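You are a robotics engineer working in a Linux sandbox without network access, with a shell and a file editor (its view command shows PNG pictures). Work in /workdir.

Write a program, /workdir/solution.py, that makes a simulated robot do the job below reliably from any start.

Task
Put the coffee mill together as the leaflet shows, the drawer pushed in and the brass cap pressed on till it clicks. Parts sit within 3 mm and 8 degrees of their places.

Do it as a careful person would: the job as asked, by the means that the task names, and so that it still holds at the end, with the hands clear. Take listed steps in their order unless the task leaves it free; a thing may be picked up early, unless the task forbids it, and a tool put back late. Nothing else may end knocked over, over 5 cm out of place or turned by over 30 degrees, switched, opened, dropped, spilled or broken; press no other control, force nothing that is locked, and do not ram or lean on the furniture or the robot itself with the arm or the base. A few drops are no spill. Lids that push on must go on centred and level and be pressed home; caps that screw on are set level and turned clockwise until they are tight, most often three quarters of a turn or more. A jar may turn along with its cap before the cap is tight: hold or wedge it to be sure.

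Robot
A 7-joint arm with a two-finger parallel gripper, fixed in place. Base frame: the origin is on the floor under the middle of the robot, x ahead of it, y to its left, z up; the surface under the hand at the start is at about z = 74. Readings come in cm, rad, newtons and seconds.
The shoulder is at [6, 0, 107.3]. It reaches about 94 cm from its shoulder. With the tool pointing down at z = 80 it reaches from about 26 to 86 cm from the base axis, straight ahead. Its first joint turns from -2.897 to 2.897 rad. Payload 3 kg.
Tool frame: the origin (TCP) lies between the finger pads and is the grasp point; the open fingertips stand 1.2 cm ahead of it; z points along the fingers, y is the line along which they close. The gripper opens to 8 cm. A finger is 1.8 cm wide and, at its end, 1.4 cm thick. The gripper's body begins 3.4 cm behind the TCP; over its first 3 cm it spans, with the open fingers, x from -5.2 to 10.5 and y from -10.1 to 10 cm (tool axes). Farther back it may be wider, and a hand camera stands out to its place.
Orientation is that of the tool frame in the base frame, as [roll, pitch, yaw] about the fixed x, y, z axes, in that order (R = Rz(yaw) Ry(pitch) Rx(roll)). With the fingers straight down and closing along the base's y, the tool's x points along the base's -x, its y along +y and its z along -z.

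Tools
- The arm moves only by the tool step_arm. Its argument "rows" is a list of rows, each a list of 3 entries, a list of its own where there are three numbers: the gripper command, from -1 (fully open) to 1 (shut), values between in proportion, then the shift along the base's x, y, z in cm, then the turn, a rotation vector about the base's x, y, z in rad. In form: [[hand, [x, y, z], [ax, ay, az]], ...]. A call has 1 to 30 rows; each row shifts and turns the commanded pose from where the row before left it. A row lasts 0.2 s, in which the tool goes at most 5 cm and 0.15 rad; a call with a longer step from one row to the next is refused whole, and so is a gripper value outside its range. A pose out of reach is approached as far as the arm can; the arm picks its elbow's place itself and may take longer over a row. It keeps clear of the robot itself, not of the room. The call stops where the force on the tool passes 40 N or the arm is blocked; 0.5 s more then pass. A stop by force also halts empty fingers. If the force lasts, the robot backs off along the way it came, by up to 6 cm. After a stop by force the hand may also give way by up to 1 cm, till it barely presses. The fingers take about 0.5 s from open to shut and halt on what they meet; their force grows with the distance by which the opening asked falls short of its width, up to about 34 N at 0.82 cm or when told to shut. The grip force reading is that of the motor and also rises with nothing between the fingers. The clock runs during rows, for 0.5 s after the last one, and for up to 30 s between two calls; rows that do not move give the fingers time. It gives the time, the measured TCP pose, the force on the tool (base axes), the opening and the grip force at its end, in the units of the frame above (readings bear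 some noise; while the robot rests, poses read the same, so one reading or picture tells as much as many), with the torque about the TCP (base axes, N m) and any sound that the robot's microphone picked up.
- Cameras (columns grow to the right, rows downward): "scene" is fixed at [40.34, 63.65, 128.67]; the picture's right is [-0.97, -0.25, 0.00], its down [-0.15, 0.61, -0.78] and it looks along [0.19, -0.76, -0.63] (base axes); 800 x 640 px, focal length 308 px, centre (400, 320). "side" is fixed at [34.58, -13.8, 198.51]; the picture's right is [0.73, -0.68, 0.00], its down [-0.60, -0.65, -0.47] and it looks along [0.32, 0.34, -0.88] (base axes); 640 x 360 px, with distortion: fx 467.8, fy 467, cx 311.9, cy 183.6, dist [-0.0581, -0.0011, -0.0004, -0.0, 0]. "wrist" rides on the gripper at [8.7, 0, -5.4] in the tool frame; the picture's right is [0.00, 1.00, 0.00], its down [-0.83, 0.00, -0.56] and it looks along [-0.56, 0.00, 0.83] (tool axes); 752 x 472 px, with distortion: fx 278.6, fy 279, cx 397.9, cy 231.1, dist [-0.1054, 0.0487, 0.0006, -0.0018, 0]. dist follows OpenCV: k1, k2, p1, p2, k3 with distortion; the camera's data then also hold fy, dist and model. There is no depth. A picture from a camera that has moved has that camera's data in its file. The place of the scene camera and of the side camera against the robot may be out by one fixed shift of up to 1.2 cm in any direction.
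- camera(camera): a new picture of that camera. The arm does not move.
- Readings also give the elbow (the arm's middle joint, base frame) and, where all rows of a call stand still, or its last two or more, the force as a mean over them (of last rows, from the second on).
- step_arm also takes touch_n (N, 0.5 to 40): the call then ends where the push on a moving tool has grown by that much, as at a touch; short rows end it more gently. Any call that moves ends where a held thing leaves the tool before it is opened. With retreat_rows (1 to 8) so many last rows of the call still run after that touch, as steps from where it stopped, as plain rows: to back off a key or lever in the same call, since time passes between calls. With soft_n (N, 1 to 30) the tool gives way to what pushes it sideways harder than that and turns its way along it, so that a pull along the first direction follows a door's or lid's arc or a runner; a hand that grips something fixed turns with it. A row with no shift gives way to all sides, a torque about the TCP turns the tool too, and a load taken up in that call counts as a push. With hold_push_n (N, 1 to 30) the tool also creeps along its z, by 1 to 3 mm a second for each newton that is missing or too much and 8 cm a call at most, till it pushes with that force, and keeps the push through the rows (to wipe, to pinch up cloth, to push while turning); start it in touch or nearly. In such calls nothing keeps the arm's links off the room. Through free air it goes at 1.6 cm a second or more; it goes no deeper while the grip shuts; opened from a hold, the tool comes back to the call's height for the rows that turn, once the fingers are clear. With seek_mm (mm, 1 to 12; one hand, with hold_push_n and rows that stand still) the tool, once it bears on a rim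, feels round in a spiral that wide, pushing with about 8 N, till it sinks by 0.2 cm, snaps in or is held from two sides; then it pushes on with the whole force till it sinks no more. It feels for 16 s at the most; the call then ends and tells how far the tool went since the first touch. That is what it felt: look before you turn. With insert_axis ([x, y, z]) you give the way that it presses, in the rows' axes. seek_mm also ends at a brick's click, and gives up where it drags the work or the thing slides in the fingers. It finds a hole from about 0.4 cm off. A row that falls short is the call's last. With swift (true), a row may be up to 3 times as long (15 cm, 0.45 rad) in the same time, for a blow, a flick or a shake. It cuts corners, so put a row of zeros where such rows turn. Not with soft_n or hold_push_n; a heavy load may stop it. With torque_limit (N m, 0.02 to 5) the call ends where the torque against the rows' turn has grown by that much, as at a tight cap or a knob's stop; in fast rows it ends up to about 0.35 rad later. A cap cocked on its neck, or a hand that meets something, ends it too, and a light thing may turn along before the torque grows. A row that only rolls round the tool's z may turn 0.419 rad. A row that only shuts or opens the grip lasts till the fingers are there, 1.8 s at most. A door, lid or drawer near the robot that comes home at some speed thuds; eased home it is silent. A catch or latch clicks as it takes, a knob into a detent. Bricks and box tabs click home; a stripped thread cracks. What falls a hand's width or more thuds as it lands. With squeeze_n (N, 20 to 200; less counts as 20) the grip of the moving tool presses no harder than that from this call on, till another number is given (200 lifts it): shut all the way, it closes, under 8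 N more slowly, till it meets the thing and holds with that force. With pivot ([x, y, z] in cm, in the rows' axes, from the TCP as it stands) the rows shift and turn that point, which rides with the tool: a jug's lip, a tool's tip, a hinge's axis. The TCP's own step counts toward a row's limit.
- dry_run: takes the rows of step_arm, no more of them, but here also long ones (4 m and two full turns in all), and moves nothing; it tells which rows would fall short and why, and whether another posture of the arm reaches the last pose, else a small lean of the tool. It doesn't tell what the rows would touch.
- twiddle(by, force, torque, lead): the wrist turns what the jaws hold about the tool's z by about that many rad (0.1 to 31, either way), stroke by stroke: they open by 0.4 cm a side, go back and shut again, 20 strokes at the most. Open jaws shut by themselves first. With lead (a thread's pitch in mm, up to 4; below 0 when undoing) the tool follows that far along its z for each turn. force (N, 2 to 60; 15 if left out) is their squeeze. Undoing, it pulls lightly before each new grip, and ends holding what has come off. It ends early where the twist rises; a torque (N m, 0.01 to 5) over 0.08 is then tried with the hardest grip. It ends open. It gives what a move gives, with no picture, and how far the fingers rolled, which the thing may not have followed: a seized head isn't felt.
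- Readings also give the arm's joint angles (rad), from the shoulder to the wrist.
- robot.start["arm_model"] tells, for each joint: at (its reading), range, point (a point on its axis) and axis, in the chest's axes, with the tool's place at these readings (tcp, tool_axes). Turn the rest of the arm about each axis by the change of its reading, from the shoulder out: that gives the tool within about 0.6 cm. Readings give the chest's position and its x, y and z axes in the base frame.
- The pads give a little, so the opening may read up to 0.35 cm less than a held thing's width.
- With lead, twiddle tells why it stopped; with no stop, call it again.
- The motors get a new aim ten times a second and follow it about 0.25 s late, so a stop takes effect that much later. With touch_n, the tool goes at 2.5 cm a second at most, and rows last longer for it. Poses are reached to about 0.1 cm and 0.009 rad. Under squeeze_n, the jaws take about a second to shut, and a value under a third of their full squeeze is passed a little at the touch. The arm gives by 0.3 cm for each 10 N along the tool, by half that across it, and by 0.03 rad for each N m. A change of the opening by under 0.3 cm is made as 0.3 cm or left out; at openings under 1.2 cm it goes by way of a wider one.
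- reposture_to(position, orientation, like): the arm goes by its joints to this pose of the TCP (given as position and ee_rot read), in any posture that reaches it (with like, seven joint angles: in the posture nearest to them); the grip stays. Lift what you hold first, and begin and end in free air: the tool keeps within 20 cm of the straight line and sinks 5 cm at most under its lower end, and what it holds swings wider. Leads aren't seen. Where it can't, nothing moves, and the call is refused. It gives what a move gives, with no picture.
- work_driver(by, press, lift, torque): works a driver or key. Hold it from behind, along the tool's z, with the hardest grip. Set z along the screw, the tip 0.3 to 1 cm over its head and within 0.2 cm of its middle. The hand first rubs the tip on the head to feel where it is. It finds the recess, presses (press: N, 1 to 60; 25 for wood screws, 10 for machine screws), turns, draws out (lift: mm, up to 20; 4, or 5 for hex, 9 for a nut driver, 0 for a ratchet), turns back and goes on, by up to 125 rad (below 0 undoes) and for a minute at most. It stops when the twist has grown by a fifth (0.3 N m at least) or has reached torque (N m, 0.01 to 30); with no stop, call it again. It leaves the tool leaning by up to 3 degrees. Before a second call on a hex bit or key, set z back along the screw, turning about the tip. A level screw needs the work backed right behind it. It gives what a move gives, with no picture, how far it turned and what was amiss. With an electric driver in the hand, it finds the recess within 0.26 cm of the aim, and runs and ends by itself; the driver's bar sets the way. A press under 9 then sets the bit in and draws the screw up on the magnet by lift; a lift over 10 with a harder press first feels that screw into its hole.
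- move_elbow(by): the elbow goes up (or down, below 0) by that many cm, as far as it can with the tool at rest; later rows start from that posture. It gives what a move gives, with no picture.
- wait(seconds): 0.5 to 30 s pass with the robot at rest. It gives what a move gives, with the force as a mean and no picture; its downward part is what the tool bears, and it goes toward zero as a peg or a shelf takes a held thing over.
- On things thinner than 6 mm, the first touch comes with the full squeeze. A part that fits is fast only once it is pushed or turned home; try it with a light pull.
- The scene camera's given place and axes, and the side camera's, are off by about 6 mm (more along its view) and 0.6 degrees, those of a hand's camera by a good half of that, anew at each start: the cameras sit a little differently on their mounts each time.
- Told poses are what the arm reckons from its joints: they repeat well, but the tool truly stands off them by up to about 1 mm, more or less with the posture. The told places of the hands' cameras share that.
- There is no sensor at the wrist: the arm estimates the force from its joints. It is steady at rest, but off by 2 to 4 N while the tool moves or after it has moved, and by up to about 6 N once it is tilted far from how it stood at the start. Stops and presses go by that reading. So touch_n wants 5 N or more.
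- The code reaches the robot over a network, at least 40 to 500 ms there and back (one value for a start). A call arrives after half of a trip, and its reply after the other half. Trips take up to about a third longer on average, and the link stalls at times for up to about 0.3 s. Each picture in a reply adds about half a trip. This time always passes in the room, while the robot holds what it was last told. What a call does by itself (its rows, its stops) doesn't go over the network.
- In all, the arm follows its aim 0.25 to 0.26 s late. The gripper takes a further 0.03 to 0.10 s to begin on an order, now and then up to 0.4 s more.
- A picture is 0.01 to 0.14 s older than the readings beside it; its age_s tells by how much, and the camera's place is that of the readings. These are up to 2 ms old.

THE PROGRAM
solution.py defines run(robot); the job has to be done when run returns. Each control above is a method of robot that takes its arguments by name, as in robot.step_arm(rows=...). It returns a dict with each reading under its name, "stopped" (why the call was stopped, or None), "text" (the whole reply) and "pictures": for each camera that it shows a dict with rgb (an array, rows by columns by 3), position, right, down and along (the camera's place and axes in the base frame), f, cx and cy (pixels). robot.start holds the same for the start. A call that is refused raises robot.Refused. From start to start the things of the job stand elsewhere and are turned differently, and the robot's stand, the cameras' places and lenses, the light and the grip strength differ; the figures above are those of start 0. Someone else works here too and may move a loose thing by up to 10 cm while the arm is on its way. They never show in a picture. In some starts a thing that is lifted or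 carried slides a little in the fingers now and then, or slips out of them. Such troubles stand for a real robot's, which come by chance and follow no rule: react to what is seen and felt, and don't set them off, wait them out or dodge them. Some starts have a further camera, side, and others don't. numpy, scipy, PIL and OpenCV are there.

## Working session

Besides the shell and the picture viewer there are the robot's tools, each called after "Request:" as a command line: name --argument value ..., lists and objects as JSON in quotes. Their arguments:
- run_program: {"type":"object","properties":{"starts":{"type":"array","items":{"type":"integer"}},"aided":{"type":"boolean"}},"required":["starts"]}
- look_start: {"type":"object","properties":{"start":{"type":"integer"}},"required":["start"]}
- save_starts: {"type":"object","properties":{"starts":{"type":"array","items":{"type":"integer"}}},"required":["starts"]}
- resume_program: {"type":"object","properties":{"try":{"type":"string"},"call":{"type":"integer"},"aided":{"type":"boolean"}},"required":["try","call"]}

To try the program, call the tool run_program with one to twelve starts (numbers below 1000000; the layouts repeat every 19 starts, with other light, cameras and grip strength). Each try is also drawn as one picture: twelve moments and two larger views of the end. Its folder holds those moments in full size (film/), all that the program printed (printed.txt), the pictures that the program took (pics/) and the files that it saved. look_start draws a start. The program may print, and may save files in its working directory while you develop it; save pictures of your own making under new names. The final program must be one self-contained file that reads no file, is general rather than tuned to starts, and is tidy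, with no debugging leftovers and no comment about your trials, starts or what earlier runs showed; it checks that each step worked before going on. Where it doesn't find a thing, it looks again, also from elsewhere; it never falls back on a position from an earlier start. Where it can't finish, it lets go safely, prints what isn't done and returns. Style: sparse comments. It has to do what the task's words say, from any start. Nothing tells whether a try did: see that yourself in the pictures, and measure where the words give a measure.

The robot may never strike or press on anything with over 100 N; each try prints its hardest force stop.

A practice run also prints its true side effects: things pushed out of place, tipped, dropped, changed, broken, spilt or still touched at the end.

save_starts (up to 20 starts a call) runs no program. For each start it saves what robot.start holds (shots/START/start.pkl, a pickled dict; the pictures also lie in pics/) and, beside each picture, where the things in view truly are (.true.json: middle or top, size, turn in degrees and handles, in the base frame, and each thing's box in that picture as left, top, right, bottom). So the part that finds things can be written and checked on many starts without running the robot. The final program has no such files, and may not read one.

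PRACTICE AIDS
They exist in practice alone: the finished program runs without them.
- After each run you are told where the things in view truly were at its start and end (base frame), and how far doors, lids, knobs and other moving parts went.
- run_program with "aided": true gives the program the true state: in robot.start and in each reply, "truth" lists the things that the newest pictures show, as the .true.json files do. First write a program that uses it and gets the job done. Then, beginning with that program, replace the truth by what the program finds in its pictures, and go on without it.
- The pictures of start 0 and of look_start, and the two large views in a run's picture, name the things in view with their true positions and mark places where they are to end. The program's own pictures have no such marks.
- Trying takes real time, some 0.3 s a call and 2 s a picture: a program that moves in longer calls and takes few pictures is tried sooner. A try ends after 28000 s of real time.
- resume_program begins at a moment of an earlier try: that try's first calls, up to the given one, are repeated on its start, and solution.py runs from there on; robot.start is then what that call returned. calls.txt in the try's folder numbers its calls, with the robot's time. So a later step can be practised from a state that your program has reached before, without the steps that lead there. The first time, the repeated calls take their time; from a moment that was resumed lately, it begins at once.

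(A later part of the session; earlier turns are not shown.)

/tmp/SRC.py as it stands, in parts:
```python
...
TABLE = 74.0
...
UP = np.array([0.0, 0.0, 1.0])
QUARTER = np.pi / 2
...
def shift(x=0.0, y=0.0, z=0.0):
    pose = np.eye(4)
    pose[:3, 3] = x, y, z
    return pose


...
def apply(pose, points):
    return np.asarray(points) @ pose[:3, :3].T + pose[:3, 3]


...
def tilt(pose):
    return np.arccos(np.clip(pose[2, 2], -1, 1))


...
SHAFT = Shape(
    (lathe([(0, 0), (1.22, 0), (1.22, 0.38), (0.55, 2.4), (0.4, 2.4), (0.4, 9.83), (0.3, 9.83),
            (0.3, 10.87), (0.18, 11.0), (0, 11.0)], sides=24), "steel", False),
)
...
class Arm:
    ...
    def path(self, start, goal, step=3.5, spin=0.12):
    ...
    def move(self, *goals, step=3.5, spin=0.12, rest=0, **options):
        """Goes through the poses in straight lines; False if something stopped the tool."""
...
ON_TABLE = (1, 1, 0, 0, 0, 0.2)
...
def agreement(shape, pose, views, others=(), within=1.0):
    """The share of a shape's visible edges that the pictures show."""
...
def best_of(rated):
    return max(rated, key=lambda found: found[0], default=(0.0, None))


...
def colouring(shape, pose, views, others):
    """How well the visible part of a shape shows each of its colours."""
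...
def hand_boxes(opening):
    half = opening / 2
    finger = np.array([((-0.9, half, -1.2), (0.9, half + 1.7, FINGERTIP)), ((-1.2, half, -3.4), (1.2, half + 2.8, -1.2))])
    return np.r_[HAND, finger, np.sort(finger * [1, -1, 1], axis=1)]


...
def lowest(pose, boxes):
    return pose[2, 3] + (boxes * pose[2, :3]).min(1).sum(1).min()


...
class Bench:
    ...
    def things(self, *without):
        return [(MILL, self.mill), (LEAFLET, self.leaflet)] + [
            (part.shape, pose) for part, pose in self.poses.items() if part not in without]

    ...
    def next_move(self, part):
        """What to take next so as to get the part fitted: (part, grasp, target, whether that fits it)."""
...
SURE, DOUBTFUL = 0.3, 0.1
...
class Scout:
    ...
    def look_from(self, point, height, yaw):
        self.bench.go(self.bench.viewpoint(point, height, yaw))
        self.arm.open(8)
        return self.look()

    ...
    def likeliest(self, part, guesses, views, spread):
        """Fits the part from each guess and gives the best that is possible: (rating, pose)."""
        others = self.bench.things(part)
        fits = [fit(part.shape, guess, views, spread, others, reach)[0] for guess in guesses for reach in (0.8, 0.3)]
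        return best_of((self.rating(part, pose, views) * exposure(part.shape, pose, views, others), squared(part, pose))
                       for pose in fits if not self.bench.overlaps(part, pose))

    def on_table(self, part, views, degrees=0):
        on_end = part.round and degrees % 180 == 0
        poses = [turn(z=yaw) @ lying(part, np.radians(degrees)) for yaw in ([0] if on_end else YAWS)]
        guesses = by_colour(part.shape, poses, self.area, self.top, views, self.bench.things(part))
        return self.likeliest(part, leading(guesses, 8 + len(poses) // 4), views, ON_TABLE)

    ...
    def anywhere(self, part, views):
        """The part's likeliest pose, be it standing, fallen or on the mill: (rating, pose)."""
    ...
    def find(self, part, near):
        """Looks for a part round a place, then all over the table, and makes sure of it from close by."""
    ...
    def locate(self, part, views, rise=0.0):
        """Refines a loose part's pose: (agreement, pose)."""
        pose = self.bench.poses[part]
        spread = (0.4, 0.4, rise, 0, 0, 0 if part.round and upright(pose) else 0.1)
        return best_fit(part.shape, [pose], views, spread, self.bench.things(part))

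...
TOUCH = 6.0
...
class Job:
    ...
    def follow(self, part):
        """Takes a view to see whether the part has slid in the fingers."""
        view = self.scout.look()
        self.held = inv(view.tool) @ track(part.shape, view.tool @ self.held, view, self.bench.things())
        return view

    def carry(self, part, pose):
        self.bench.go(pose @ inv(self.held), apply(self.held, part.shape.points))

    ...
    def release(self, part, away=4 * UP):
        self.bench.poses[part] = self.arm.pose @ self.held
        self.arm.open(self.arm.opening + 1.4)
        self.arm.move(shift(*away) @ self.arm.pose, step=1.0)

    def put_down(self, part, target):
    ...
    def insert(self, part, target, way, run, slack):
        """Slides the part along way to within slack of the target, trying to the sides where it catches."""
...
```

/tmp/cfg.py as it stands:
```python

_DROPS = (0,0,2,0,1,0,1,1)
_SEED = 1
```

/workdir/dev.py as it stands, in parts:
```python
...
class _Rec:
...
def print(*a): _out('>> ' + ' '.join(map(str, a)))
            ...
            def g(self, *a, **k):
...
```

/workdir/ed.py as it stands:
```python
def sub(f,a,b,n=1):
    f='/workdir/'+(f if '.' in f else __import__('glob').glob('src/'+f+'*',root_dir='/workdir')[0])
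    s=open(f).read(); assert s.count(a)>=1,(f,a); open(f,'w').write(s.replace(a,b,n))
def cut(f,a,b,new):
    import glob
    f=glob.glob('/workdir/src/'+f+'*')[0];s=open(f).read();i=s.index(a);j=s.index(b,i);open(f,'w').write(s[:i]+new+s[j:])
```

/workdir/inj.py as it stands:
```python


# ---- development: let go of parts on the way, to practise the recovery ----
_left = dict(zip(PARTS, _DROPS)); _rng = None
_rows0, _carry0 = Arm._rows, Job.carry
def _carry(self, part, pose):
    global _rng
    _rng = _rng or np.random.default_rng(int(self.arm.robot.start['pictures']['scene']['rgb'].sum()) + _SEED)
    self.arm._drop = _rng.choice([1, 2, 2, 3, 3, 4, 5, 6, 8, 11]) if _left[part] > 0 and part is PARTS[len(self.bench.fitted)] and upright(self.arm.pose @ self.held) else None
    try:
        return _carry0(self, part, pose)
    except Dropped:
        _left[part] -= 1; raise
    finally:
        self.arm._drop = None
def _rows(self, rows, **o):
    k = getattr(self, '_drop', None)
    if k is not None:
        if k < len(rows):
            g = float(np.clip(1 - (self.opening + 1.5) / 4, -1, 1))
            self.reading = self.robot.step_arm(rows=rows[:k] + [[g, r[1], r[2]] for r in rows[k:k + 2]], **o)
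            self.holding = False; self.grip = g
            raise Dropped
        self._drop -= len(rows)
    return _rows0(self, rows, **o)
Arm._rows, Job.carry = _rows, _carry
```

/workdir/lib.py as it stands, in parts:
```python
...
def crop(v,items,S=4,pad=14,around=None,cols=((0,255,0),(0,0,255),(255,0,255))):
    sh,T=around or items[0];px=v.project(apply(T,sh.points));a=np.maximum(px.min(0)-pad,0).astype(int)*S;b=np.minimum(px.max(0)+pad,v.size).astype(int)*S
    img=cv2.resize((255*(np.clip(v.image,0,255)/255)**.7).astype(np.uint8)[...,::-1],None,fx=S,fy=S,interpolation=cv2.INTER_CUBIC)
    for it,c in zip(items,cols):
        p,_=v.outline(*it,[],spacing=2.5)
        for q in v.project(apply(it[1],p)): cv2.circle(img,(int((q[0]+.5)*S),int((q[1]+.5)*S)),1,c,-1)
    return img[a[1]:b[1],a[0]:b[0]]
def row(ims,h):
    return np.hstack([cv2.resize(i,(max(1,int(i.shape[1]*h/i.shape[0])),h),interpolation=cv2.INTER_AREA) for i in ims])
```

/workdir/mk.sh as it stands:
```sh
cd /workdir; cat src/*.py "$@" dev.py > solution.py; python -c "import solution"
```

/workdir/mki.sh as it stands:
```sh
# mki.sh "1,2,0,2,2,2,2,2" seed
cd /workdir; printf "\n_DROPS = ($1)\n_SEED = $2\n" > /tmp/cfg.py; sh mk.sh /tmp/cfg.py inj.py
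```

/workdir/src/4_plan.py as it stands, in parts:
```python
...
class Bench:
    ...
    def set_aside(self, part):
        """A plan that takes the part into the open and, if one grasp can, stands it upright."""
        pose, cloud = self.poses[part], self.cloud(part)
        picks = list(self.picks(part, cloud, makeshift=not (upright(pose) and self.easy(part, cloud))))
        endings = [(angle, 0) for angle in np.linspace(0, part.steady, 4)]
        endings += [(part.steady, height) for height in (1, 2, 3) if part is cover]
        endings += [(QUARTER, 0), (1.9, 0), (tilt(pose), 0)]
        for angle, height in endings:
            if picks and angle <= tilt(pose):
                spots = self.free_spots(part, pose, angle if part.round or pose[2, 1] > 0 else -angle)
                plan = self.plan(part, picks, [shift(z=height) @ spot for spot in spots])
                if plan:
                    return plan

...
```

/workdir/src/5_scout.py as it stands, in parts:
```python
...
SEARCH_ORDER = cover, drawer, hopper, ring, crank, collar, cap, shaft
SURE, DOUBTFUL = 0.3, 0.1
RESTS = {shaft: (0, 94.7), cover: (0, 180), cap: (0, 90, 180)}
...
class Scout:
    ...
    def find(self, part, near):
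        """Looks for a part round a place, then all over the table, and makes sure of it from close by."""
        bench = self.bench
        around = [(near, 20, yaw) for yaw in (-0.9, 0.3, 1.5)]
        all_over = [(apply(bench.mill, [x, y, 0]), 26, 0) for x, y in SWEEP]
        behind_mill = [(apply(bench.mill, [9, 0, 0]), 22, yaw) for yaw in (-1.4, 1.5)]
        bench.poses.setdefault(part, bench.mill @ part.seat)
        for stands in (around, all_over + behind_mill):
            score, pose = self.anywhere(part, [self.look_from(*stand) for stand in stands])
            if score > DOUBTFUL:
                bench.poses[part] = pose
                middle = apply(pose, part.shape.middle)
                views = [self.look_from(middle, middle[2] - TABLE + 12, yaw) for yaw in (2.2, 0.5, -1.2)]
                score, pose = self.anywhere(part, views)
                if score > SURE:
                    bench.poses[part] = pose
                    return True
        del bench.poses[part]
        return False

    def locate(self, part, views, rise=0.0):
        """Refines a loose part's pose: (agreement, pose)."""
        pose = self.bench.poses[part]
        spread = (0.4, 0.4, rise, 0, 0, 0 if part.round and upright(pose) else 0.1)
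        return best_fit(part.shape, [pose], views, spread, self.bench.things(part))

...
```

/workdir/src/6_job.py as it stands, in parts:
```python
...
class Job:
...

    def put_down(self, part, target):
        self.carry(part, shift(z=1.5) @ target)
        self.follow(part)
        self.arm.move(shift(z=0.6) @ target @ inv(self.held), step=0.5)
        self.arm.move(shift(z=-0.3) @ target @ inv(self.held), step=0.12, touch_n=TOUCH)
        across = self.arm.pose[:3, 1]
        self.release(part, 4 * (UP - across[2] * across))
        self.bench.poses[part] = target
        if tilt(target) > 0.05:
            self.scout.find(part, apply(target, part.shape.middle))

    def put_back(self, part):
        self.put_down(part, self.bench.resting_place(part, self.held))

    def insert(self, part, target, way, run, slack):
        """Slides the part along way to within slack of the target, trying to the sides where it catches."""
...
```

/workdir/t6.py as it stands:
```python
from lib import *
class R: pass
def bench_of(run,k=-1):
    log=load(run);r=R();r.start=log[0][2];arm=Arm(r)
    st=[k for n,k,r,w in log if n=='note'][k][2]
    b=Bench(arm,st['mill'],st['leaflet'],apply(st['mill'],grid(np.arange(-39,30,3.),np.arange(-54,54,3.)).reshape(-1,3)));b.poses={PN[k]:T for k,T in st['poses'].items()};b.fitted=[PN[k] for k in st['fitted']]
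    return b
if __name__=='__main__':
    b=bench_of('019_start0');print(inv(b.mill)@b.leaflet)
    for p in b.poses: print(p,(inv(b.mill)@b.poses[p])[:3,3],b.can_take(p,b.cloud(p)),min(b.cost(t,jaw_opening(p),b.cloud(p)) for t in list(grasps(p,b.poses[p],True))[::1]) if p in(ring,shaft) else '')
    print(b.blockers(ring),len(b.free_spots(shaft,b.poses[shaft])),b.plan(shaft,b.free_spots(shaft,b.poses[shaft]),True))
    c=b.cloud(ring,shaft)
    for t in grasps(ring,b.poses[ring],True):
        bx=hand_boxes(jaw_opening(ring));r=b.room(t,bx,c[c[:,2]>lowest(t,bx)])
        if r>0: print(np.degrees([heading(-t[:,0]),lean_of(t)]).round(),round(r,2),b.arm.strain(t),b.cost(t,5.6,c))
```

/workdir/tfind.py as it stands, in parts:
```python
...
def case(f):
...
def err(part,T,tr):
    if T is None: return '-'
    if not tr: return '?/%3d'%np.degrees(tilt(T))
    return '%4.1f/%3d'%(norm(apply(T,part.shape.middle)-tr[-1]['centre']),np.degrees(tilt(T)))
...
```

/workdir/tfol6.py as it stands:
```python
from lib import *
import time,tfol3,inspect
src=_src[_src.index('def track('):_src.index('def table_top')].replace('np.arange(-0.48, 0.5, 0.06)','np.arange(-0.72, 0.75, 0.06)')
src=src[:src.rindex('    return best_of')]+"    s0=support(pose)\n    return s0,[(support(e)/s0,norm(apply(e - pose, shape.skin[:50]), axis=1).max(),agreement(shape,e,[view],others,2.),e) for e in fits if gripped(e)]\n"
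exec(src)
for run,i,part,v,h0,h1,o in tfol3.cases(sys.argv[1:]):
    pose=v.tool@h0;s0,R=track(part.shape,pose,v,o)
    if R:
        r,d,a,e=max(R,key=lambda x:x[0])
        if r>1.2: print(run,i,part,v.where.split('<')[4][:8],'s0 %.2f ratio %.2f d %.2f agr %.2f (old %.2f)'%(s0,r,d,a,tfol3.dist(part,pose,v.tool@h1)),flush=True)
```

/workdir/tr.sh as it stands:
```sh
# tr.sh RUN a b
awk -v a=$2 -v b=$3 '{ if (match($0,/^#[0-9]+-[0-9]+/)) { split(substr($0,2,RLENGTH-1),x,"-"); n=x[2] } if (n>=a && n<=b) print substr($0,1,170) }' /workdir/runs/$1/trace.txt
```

View /workdir/v/a.png

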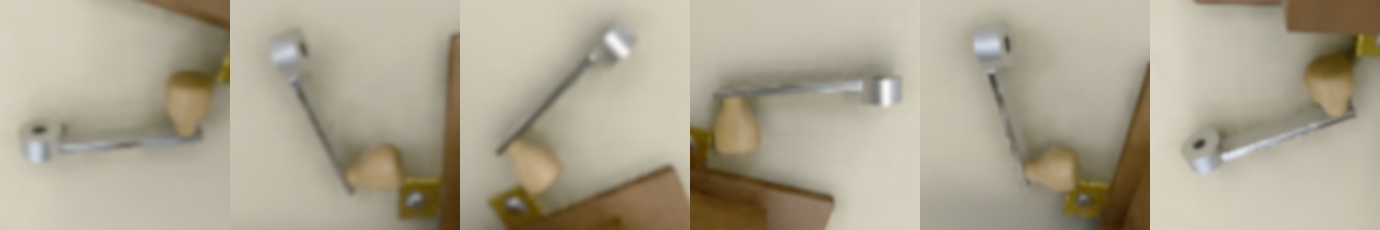

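```bash
cd /workdir && sed -i 's/^import time,tfol3,inspect/import time,tfol3,lib;_src=lib._src/; s/tfol3.cases(sys.argv\[1:\])/tfol3.cases([d[5:] for p in sys.argv[1:] for d in sorted(glob.glob(f"runs\/{p}*"))])/' tfol6.py
export OMP_NUM_THREADS=1 OPENBLAS_NUM_THREADS=1
(python tfol6.py 025 024 > /tmp/f1.txt 2>&1 &) ; (python tfol6.py 026 027 023 > /tmp/f2.txt 2>&1 &) ; sleep 20; cat /tmp/f1.txt; cat ed.py tfall.py; python summ.py 027_start2 027_start5 027_start13
```

```text
def sub(f,a,b,n=1):
    f='/workdir/'+(f if '.' in f else __import__('glob').glob('src/'+f+'*',root_dir='/workdir')[0])
    s=open(f).read(); assert s.count(a)>=1,(f,a); open(f,'w').write(s.replace(a,b,n))
def cut(f,a,b,new):
    import glob
    f=glob.glob('/workdir/src/'+f+'*')[0];s=open(f).read();i=s.index(a);j=s.index(b,i);open(f,'w').write(s[:i]+new+s[j:])
"""planner on random fallen poses"""
from tplan import *
rng=np.random.default_rng(int(sys.argv[1]))
N=int(sys.argv[2]);cases=[(shaft,94.7),(shaft,94.7),(ring,90),(hopper,82),(cover,180),(crank,76),(cap,90),(drawer,0),(drawer,90),(cap,180),(collar,0),(hopper,0),(crank,0),(shaft,0)]
if len(sys.argv)>3: cases=[cases[int(i)] for i in sys.argv[3].split(',')]
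for k in range(N):
    part,a=cases[k%len(cases)];s=rng.integers(19);b=bench_lay(s);i=PARTS.index(part)
    for p in PARTS[:i]: b.poses[p]=b.mill@p.seat;b.fitted.append(p)
    while True:
        r,t=rng.uniform(7,20),rng.uniform(0,6.3);T=b.mill@shift(r*np.cos(t),r*np.sin(t))@turn(z=rng.uniform(0,6.3))@lying(part,np.radians(a));P=apply(T,part.shape.cloud)
        if KDTree(b.cloud(part)).query(P)[0].min()>.35 and apply(inv(b.leaflet),P)[:,0].mean()<-1: break
    b.poses[part]=T;t0=time.time();out=[];where=apply(inv(b.mill)@T,part.shape.middle)[:2].round(1)
    for _ in range(7):
        try: p,g,T2,fits=b.next_move(part)
        except Failed: out.append('FAILED');break
        if fits: break
        lean=lambda X:int(round(np.degrees(np.arctan2(X[2,0],-X[2,2]))))
        out.append(p.name[-4:] if p is not part else '%d>%d r%.1f t%d h%.0f'%(lean(g.at(b.poses[p])),lean(T2@g.tool),g.risk,np.degrees(tilt(T2)),apply(T2,p.shape.points)[:,2].min()-74))
        b.poses[p]=T2 if tilt(T2)<.05 else shift(*apply(T2,p.shape.middle)[:2],TABLE)@turn(z=heading(T2[:,2 if p.round else 0]))@lying(p,0 if tilt(T2)<p.steady+.02 else np.radians({shaft:94.7,hopper:82,crank:76,cover:180}.get(p,90) if tilt(T2)<2 else 180)*(1 if p.round or T2[2,1]>0 else -1))
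    else: out.append('LOOP')
    print(s,part.name[-5:],a,where,'|'.join(out),'%.0fs'%(time.time()-t0),flush=True)
027_start2 | (cap) | drawer SLID0.49@54 i6:-0.30 r.47 | ring i5:-0.02 r.53 | shaft FIND(burr shaft 11.5,11.4,0.8/95)@116 | (shaft) put_down!Dropped()@150 FIND(burr shaft 11.7,13.0,0.8/95)@151 | (shaft) | shaft i5:0.06 r.50 | hopper i5:-0.06 r.32 | cover FIND(cover -5.2,-11.9,1.0/0)@264 | cover FIND(collar 13.1,-8.9,0.6/0)@288 i6:0.01 r.43 | collar i6:0.01 r.42 | crank FIND(crank 3.0,-19.1,1.5/0)@378 | crank i5:1.06 e5:0.04 r.48 | cap FIND(cap -14.7,7.3,0.9/0)@442 | cap i5:0.05 r.58 r.57 press
027_start5 | (ring) | drawer i6:-0.28 r.48 | ring FIND(ring burr -14.7,8.2,1.3/0)@88 MISS@108 | ring i10:-0.03 r.56 | shaft FIND(burr shaft -10.2,11.3,0.8/95)@152 | (shaft) put_down!Dropped()@182 FIND(burr shaft -11.3,11.9,0.8/95)@183 | (shaft) SLID1.90@216 | shaft FIND(burr shaft -10.5,15.9,5.5/0)@224 MISS@244 | shaft SLID0.38@262 i5:-0.05 r.42 | hopper i5:-0.01 r.35 | cover FIND(cover -16.5,-14.1,1.1/0)@313 | cover i6:-0.06 r.41 | collar i6:0.04 r.44 | crank FIND(crank -10.3,-31.2,1.5/0)@403 | crank FIND(crank -9.4,-28.8,1.5/0)@437 | crank i5:1.06 e4:-0.07 r.45 | cap FIND(cap 7.5,-7.2,0.9/0)@503 | cap i5:0.16 r.55 r.51 press
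027_start13 | (cover) | drawer i6:-0.36 r.50 | ring i5:-0.06 r.53 | shaft FIND(burr shaft 3.3,19.6,0.8/95)@115 | (shaft) | shaft FIND(burr shaft -13.1,26.7,0.8/95)@166 | (shaft) | shaft i5:0.08 r.42 | hopper i5:-0.04 r.42 | cover FIND(cover -15.0,-9.8,1.1/0)@315 | cover i6:0.07 r.45 | collar FIND(collar 15.4,-17.3,0.6/0)@375 MISS@395 | collar i6:-0.01 r.45 | crank FIND(crank -3.1,-15.0,1.5/0)@437 | crank i5:0.08 e3:0.07 r.47 | cap FIND(cap -18.6,-27.1,0.9/0)@503 | cap i5:0.08 r.56 r.56 press
```

```bash
cd /workdir && cat > t17.py <<'E'
from tfind import *
rows=[]
for f in sys.argv[1:]:
    sc,part,V,tr=case(glob.glob(f'v/finds/{f}*')[0]);o=sc.bench.things(part)
    print(tr[-1])
    a,A=sc.on_table(part,V,94.7)
    R=[]
    for d in (-1.5,-1,-.5,0,.5,1,1.5):
        s,T=sc.likeliest(part,[A@shift(z=d)@shift(x=0)],V,ON_TABLE);R.append((s,T))
        print(d,'%.2f'%s,err(part,T,tr),'agr %.2f %.2f col %.2f'%(agreement(SHAFT,T,V,o),agreement(SHAFT,T,V,o,2),colouring(SHAFT,T,V,o)),(inv(A)@T)[:3,3].round(2))
    rows.append(row([crop(v,[(SHAFT,A),(SHAFT,best_of(R)[1])],S=4) for v in V],380))
w=max(r.shape[1] for r in rows);cv2.imwrite('v/a.png',np.vstack([np.pad(r,((0,0),(0,w-r.shape[1]),(0,0))) for r in rows]))
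E
python t17.py 027_start7_0379
```

```text
{'name': 'burr shaft', 'centre': [55.0, 0.8, 74.8], 'size': [2.5, 2.5, 11.0], 'yaw': 27.0, 'tilt': 95, 'foot_top_z': [72.9, 76.7]}
-1.5 0.16  2.8/ 94 agr 0.34 0.44 col 0.46 [ 0.03  0.24 -1.85]
-1 0.20  2.0/ 94 agr 0.42 0.49 col 0.47 [ 0.   -0.2  -1.06]
-0.5 0.19  1.6/ 94 agr 0.39 0.50 col 0.50 [ 0.01 -0.19 -0.62]
0 0.20  1.0/ 94 agr 0.37 0.53 col 0.55 [ 0.   -0.07 -0.03]
0.5 0.23  0.3/ 94 agr 0.41 0.46 col 0.57 [-0.02  0.23  0.69]
1 0.23  0.4/ 94 agr 0.39 0.55 col 0.60 [ 0.01 -0.1   0.92]
1.5 0.24  0.4/ 94 agr 0.39 0.54 col 0.60 [ 0.05 -0.09  0.89]
```

View /workdir/v/a.png

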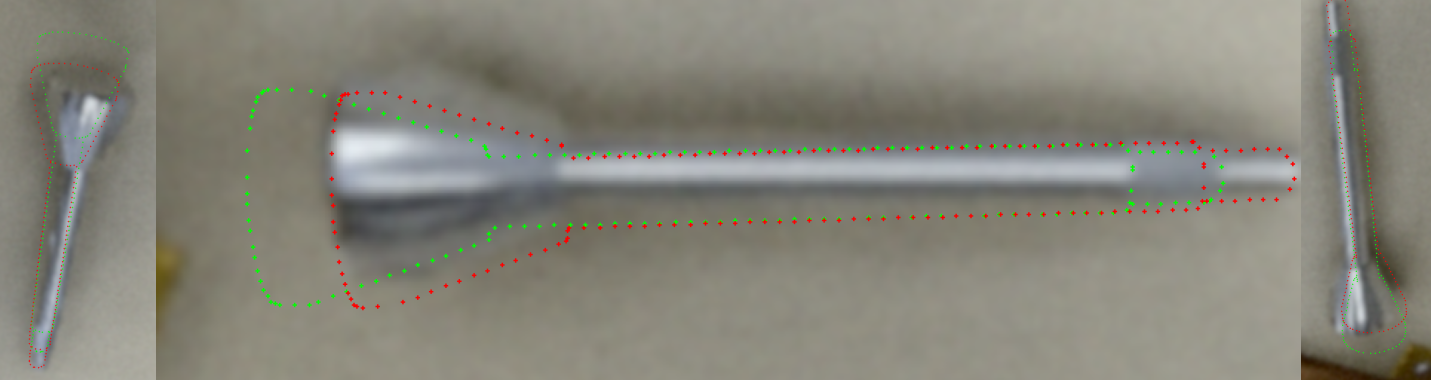

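```bash
cd /workdir && cat > /tmp/e.py <<'E'
import sys; sys.path.insert(0,'/workdir')
from ed import sub, cut
sub('4','''        endings = [(angle, 0) for angle in np.linspace(0, part.steady, 4)]
        endings += [(part.steady, height) for height in (1, 2, 3) if part is cover]
        endings += [(QUARTER, 0), (1.9, 0), (tilt(pose), 0)]
        for angle, height in endings:
            if picks and angle <= tilt(pose):''','''        endings = [(angle, 0) for angle in np.linspace(0, part.steady, 4)]
        endings += [(part.steady, height) for height in (1, 2, 3) if part is cover]
        endings += [(QUARTER, 0), (1.9, 0), (tilt(pose), 0)]
        for angle, height in endings:
            if picks and angle <= tilt(pose) + 0.6 * (angle == QUARTER):''')
cut('5','        bench.poses.setdefault(part, bench.mill @ part.seat)','    def locate(self','''        bench.poses.setdefault(part, bench.mill @ part.seat)
        found = []
        for stands in (around, all_over + behind_mill):
            score, pose = self.anywhere(part, [self.look_from(*stand) for stand in stands])
            if score > DOUBTFUL:
                bench.poses[part] = pose
                middle = apply(pose, part.shape.middle)
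                views = [self.look_from(middle, middle[2] - TABLE + 12, yaw) for yaw in (2.2, 0.5, -1.2)]
                found.append(self.anywhere(part, views))
            score, bench.poses[part] = best_of(found + [(0.0, bench.poses[part])])
            if score > (SURE if stands is around else LIKELY):
                return True
        del bench.poses[part]
        return False

''')
sub('5','SURE, DOUBTFUL = 0.3, 0.1','SURE, LIKELY, DOUBTFUL = 0.3, 0.18, 0.1')
cut('6','    def put_down(self','    def put_back','''    def put_down(self, part, target):
        arm = self.arm
        self.carry(part, shift(z=1.5) @ target)
        self.follow(part)
        tool = target @ inv(self.held)
        spare = np.clip(lowest(tool, hand_boxes(arm.opening)) - TABLE - 0.2, 0.3, 1.2)
        if arm.move(shift(z=1.2) @ tool, step=0.5, touch_n=10):
            arm.move(shift(z=-spare) @ tool, step=0.12, touch_n=TOUCH)
        across = arm.pose[:3, 1]
        self.release(part, 4 * (UP - across[2] * across))
        self.bench.poses[part] = target
        if tilt(target) > 0.05:
            self.scout.find(part, apply(target, part.shape.middle))

''')
E
python /tmp/e.py; cat /tmp/f1.txt /tmp/f2.txt
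```

```text
025_start10 36 crank put_down s0 0.75 ratio 1.23 d 0.15 agr 0.94 (old 0.00)
025_start10 54 drawer aim s0 0.98 ratio 1.20 d 0.11 agr 0.92 (old 0.00)
025_start10 151 burr shaft aim s0 0.62 ratio 1.32 d 0.14 agr 0.88 (old 0.14)
025_start10 177 hopper aim s0 0.41 ratio 1.31 d 0.09 agr 0.83 (old 0.09)
025_start10 300 collar aim s0 0.54 ratio 1.22 d 0.06 agr 0.74 (old 0.00)
026_start1 34 hopper put_down s0 0.64 ratio 1.23 d 0.12 agr 0.71 (old 0.12)
026_start11 127 drawer insert s0 0.82 ratio 1.28 d 0.06 agr 0.90 (old 0.06)
026_start11 246 burr shaft aim s0 0.66 ratio 1.36 d 0.91 agr 0.87 (old 0.00)
026_start11 307 hopper put_down s0 0.49 ratio 2.41 d 0.33 agr 0.96 (old 0.33)
```

```bash
sleep 570; cat /tmp/f1.txt /tmp/f2.txt | wc -l
```

```text
41
```

```bash
for i in $(seq 56); do pgrep -f tfol6 >/dev/null || break; sleep 10; done; pgrep -f tfol6; cat /tmp/f1.txt /tmp/f2.txt | awk '{for(i=1;i<=NF;i++) if($i=="d" && $(i+1)>0.3) print}' | sed 's/burr //; s/_start/_/'
```

```text
025_12 37 crank put_down s0 0.23 ratio 3.44 d 0.68 agr 0.90 (old 0.68)
025_4 91 crank put_down s0 0.30 ratio 1.89 d 0.64 agr 0.76 (old 0.64)
025_5 94 ring insert s0 0.57 ratio 1.21 d 2.47 agr 0.67 (old 0.00)
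025_5 117 shaft aim s0 0.64 ratio 1.29 d 0.92 agr 0.84 (old 0.00)
025_5 122 shaft insert s0 0.66 ratio 1.39 d 6.33 agr 0.84 (old 0.00)
025_5 237 crank aim s0 0.60 ratio 1.51 d 0.46 agr 0.96 (old 0.46)
024_0 89 shaft install s0 0.69 ratio 1.32 d 6.35 agr 0.77 (old 0.00)
024_0 137 shaft handle s0 0.78 ratio 1.38 d 6.70 agr 0.88 (old 0.00)
024_10 62 drawer handle s0 0.31 ratio 3.80 d 2.03 agr 0.90 (old 1.46)
024_10 67 drawer handle s0 0.54 ratio 2.13 d 1.96 agr 0.91 (old 0.00)
024_10 72 drawer handle s0 0.55 ratio 2.08 d 1.95 agr 0.92 (old 0.00)
024_10 77 drawer handle s0 0.55 ratio 2.10 d 1.95 agr 0.95 (old 0.00)
024_17 53 cap install s0 0.75 ratio 1.26 d 0.32 agr 0.84 (old 0.00)
024_17 267 shaft install s0 0.65 ratio 1.22 d 1.12 agr 0.82 (old 0.00)
024_17 272 shaft handle s0 0.55 ratio 1.26 d 0.49 agr 0.83 (old 0.00)
024_17 362 collar handle s0 0.29 ratio 1.32 d 0.54 agr 0.51 (old 0.00)
024_2 71 drawer install s0 0.32 ratio 3.17 d 0.64 agr 0.90 (old 0.64)
024_4 109 crank install s0 0.34 ratio 1.96 d 0.53 agr 0.83 (old 0.54)
026_11 246 shaft aim s0 0.66 ratio 1.36 d 0.91 agr 0.87 (old 0.00)
026_11 307 hopper put_down s0 0.49 ratio 2.41 d 0.33 agr 0.96 (old 0.33)
```

```bash
tail -n 4 /tmp/f1.txt /tmp/f2.txt | cut -c1-200; free -m
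```

```text
==> /tmp/f1.txt <==
024_start17 332 cover handle s0 0.67 ratio 1.47 d 0.09 agr 0.88 (old 0.11)
024_start17 362 collar handle s0 0.29 ratio 1.32 d 0.54 agr 0.51 (old 0.00)
024_start2 71 drawer install s0 0.32 ratio 3.17 d 0.64 agr 0.90 (old 0.64)
024_start4 109 crank install s0 0.34 ratio 1.96 d 0.53 agr 0.83 (old 0.54)

==> /tmp/f2.txt <==
026_start1 34 hopper put_down s0 0.64 ratio 1.23 d 0.12 agr 0.71 (old 0.12)
026_start11 127 drawer insert s0 0.82 ratio 1.28 d 0.06 agr 0.90 (old 0.06)
026_start11 246 burr shaft aim s0 0.66 ratio 1.36 d 0.91 agr 0.87 (old 0.00)
026_start11 307 hopper put_down s0 0.49 ratio 2.41 d 0.33 agr 0.96 (old 0.33)
               total        used        free      shared  buff/cache   available
Mem:            3984         302        3751          13         110        3682
Swap:              0           0           0
```

```bash
cd /workdir && python - <<'E'
from ed import sub
sub('3','1.15 + 0.55 * min','1.15 + 0.4 * min')
E
sh mki.sh "0,0,2,0,1,0,1,1" 1; python - <<'E'
from t6 import *
b=bench_of('027_start16');p,g,T,f=b.next_move(crank);print(p,g.width,np.degrees(tilt(T)),f)
E
```

```text
crank 1.0420014510631266 90.0 False
```

Request:
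run_program --starts '[7,11,16]' --aided true

```text
start 7: the program ran to its end; ended at 1136 s after 561 calls; force stops 0; side effects: none; picture: runs/028_start7/film.png
truly, at the start (base frame, cm): mill drawer middle [74.4, 7.0, 76.0], turned 72.0 degrees; ring burr middle [79.0, -11.3, 75.3], turned -123.0 degrees; burr shaft middle [53.6, -1.5, 79.5], turned -107.0 degrees; brass hopper middle [55.8, -37.5, 76.3], turned 16.0 degrees; copper cover middle [39.4, -14.4, 75.0], turned -169.0 degrees; black collar middle [53.3, -51.8, 74.6], turned 171.0 degrees; crank middle [51.8, -26.7, 75.5], turned -155.0 degrees; brass cap middle [65.5, -39.2, 74.9], turned 117.0 degrees
truly, at the end (base frame, cm): mill drawer middle [59.5, -14.0, 77.0], turned -90.0 degrees; ring burr middle [61.5, -14.1, 81.4], turned -114.0 degrees; burr shaft middle [61.5, -14.1, 85.6], turned -89.0 degrees; brass hopper middle [61.5, -14.1, 83.9], turned 17.0 degrees; copper cover middle [61.5, -14.1, 86.6], turned -159.0 degrees; black collar middle [61.6, -14.1, 88.3], turned 163.0 degrees; crank middle [61.6, -17.8, 90.2], turned -89.0 degrees; brass cap middle [61.6, -14.2, 91.0], turned 119.0 degrees; leaflet middle [94.8, -16.6, 87.3], turned -87.0 degrees
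cover! | drawer | ring burr | burr shaft! | burr shaft! | burr shaft | hopper | cover! | cover | collar | crank! | crank | cap! | cap | coffee mill is put together. | cpu 328

start 11: the program ran to its end; ended at 1219 s after 556 calls; force stops 0; side effects: none; picture: runs/028_start11/film.png
truly, at the start (base frame, cm): mill drawer middle [37.3, 47.0, 76.0], turned 155.0 degrees; ring burr middle [50.1, 14.6, 75.3], turned 1.0 degrees; burr shaft middle [60.4, 42.2, 79.5], turned -81.0 degrees; brass hopper middle [58.6, 16.5, 76.3], turned -127.0 degrees; copper cover middle [70.6, 14.8, 75.0], turned -61.0 degrees; black collar middle [44.9, 18.6, 74.6], turned 179.0 degrees; crank middle [71.1, 24.7, 75.5], turned 128.0 degrees; brass cap middle [67.4, 2.1, 74.9], turned -180.0 degrees
truly, at the end (base frame, cm): mill drawer middle [54.5, 30.9, 77.0], turned -90.0 degrees; ring burr middle [56.5, 31.1, 81.4], turned 7.0 degrees; burr shaft middle [56.5, 31.1, 85.6], turned -29.0 degrees; brass hopper middle [56.5, 31.1, 83.9], turned -122.0 degrees; copper cover middle [56.5, 31.1, 86.6], turned -68.0 degrees; black collar middle [56.5, 31.1, 88.3], turned 172.0 degrees; crank middle [56.6, 27.5, 90.2], turned -89.0 degrees; brass cap middle [56.5, 31.1, 91.0], turned -180.0 degrees; leaflet middle [88.7, 32.5, 87.3], turned -91.0 degrees
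drawer | ring burr | burr shaft! | burr shaft! | burr shaft | hopper | cover! | cover | collar | crank! | crank | cap! | cap | coffee mill is put together. | cpu 359

start 16: the program ran to its end; ended at 1396 s after 658 calls; force stops 0; side effects: none; picture: runs/028_start16/film.png
truly, at the start (base frame, cm): mill drawer middle [45.8, 62.6, 76.0], turned 134.0 degrees; ring burr middle [40.4, 44.0, 75.3], turned 7.0 degrees; burr shaft middle [51.1, 49.1, 79.5], turned -68.0 degrees; brass hopper middle [71.0, 28.7, 76.3], turned -41.0 degrees; copper cover middle [78.9, 15.3, 75.0], turned -70.0 degrees; black collar middle [47.3, 24.5, 74.6], turned -60.0 degrees; crank middle [65.4, 18.5, 75.5], turned 74.0 degrees; brass cap middle [43.8, 29.8, 74.9], turned -99.0 degrees
truly, at the end (base frame, cm): mill drawer middle [55.5, 35.7, 77.0], turned -45.0 degrees; ring burr middle [56.9, 37.1, 81.4], turned 7.0 degrees; burr shaft middle [56.9, 37.1, 85.6], turned -45.0 degrees; brass hopper middle [56.9, 37.2, 83.9], turned -40.0 degrees; copper cover middle [56.9, 37.1, 86.6], turned -50.0 degrees; black collar middle [56.9, 37.1, 88.3], turned -57.0 degrees; crank middle [59.4, 34.6, 90.2], turned -45.0 degrees; brass cap middle [56.9, 37.1, 91.0], turned -173.0 degrees; leaflet middle [83.1, 45.5, 87.3], turned -55.0 degrees
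drawer | ring burr | burr shaft! | burr shaft! | burr shaft | hopper | cover! | cover | collar | crank! | crank | cap! | cap | coffee mill is put together. | cpu 429
```

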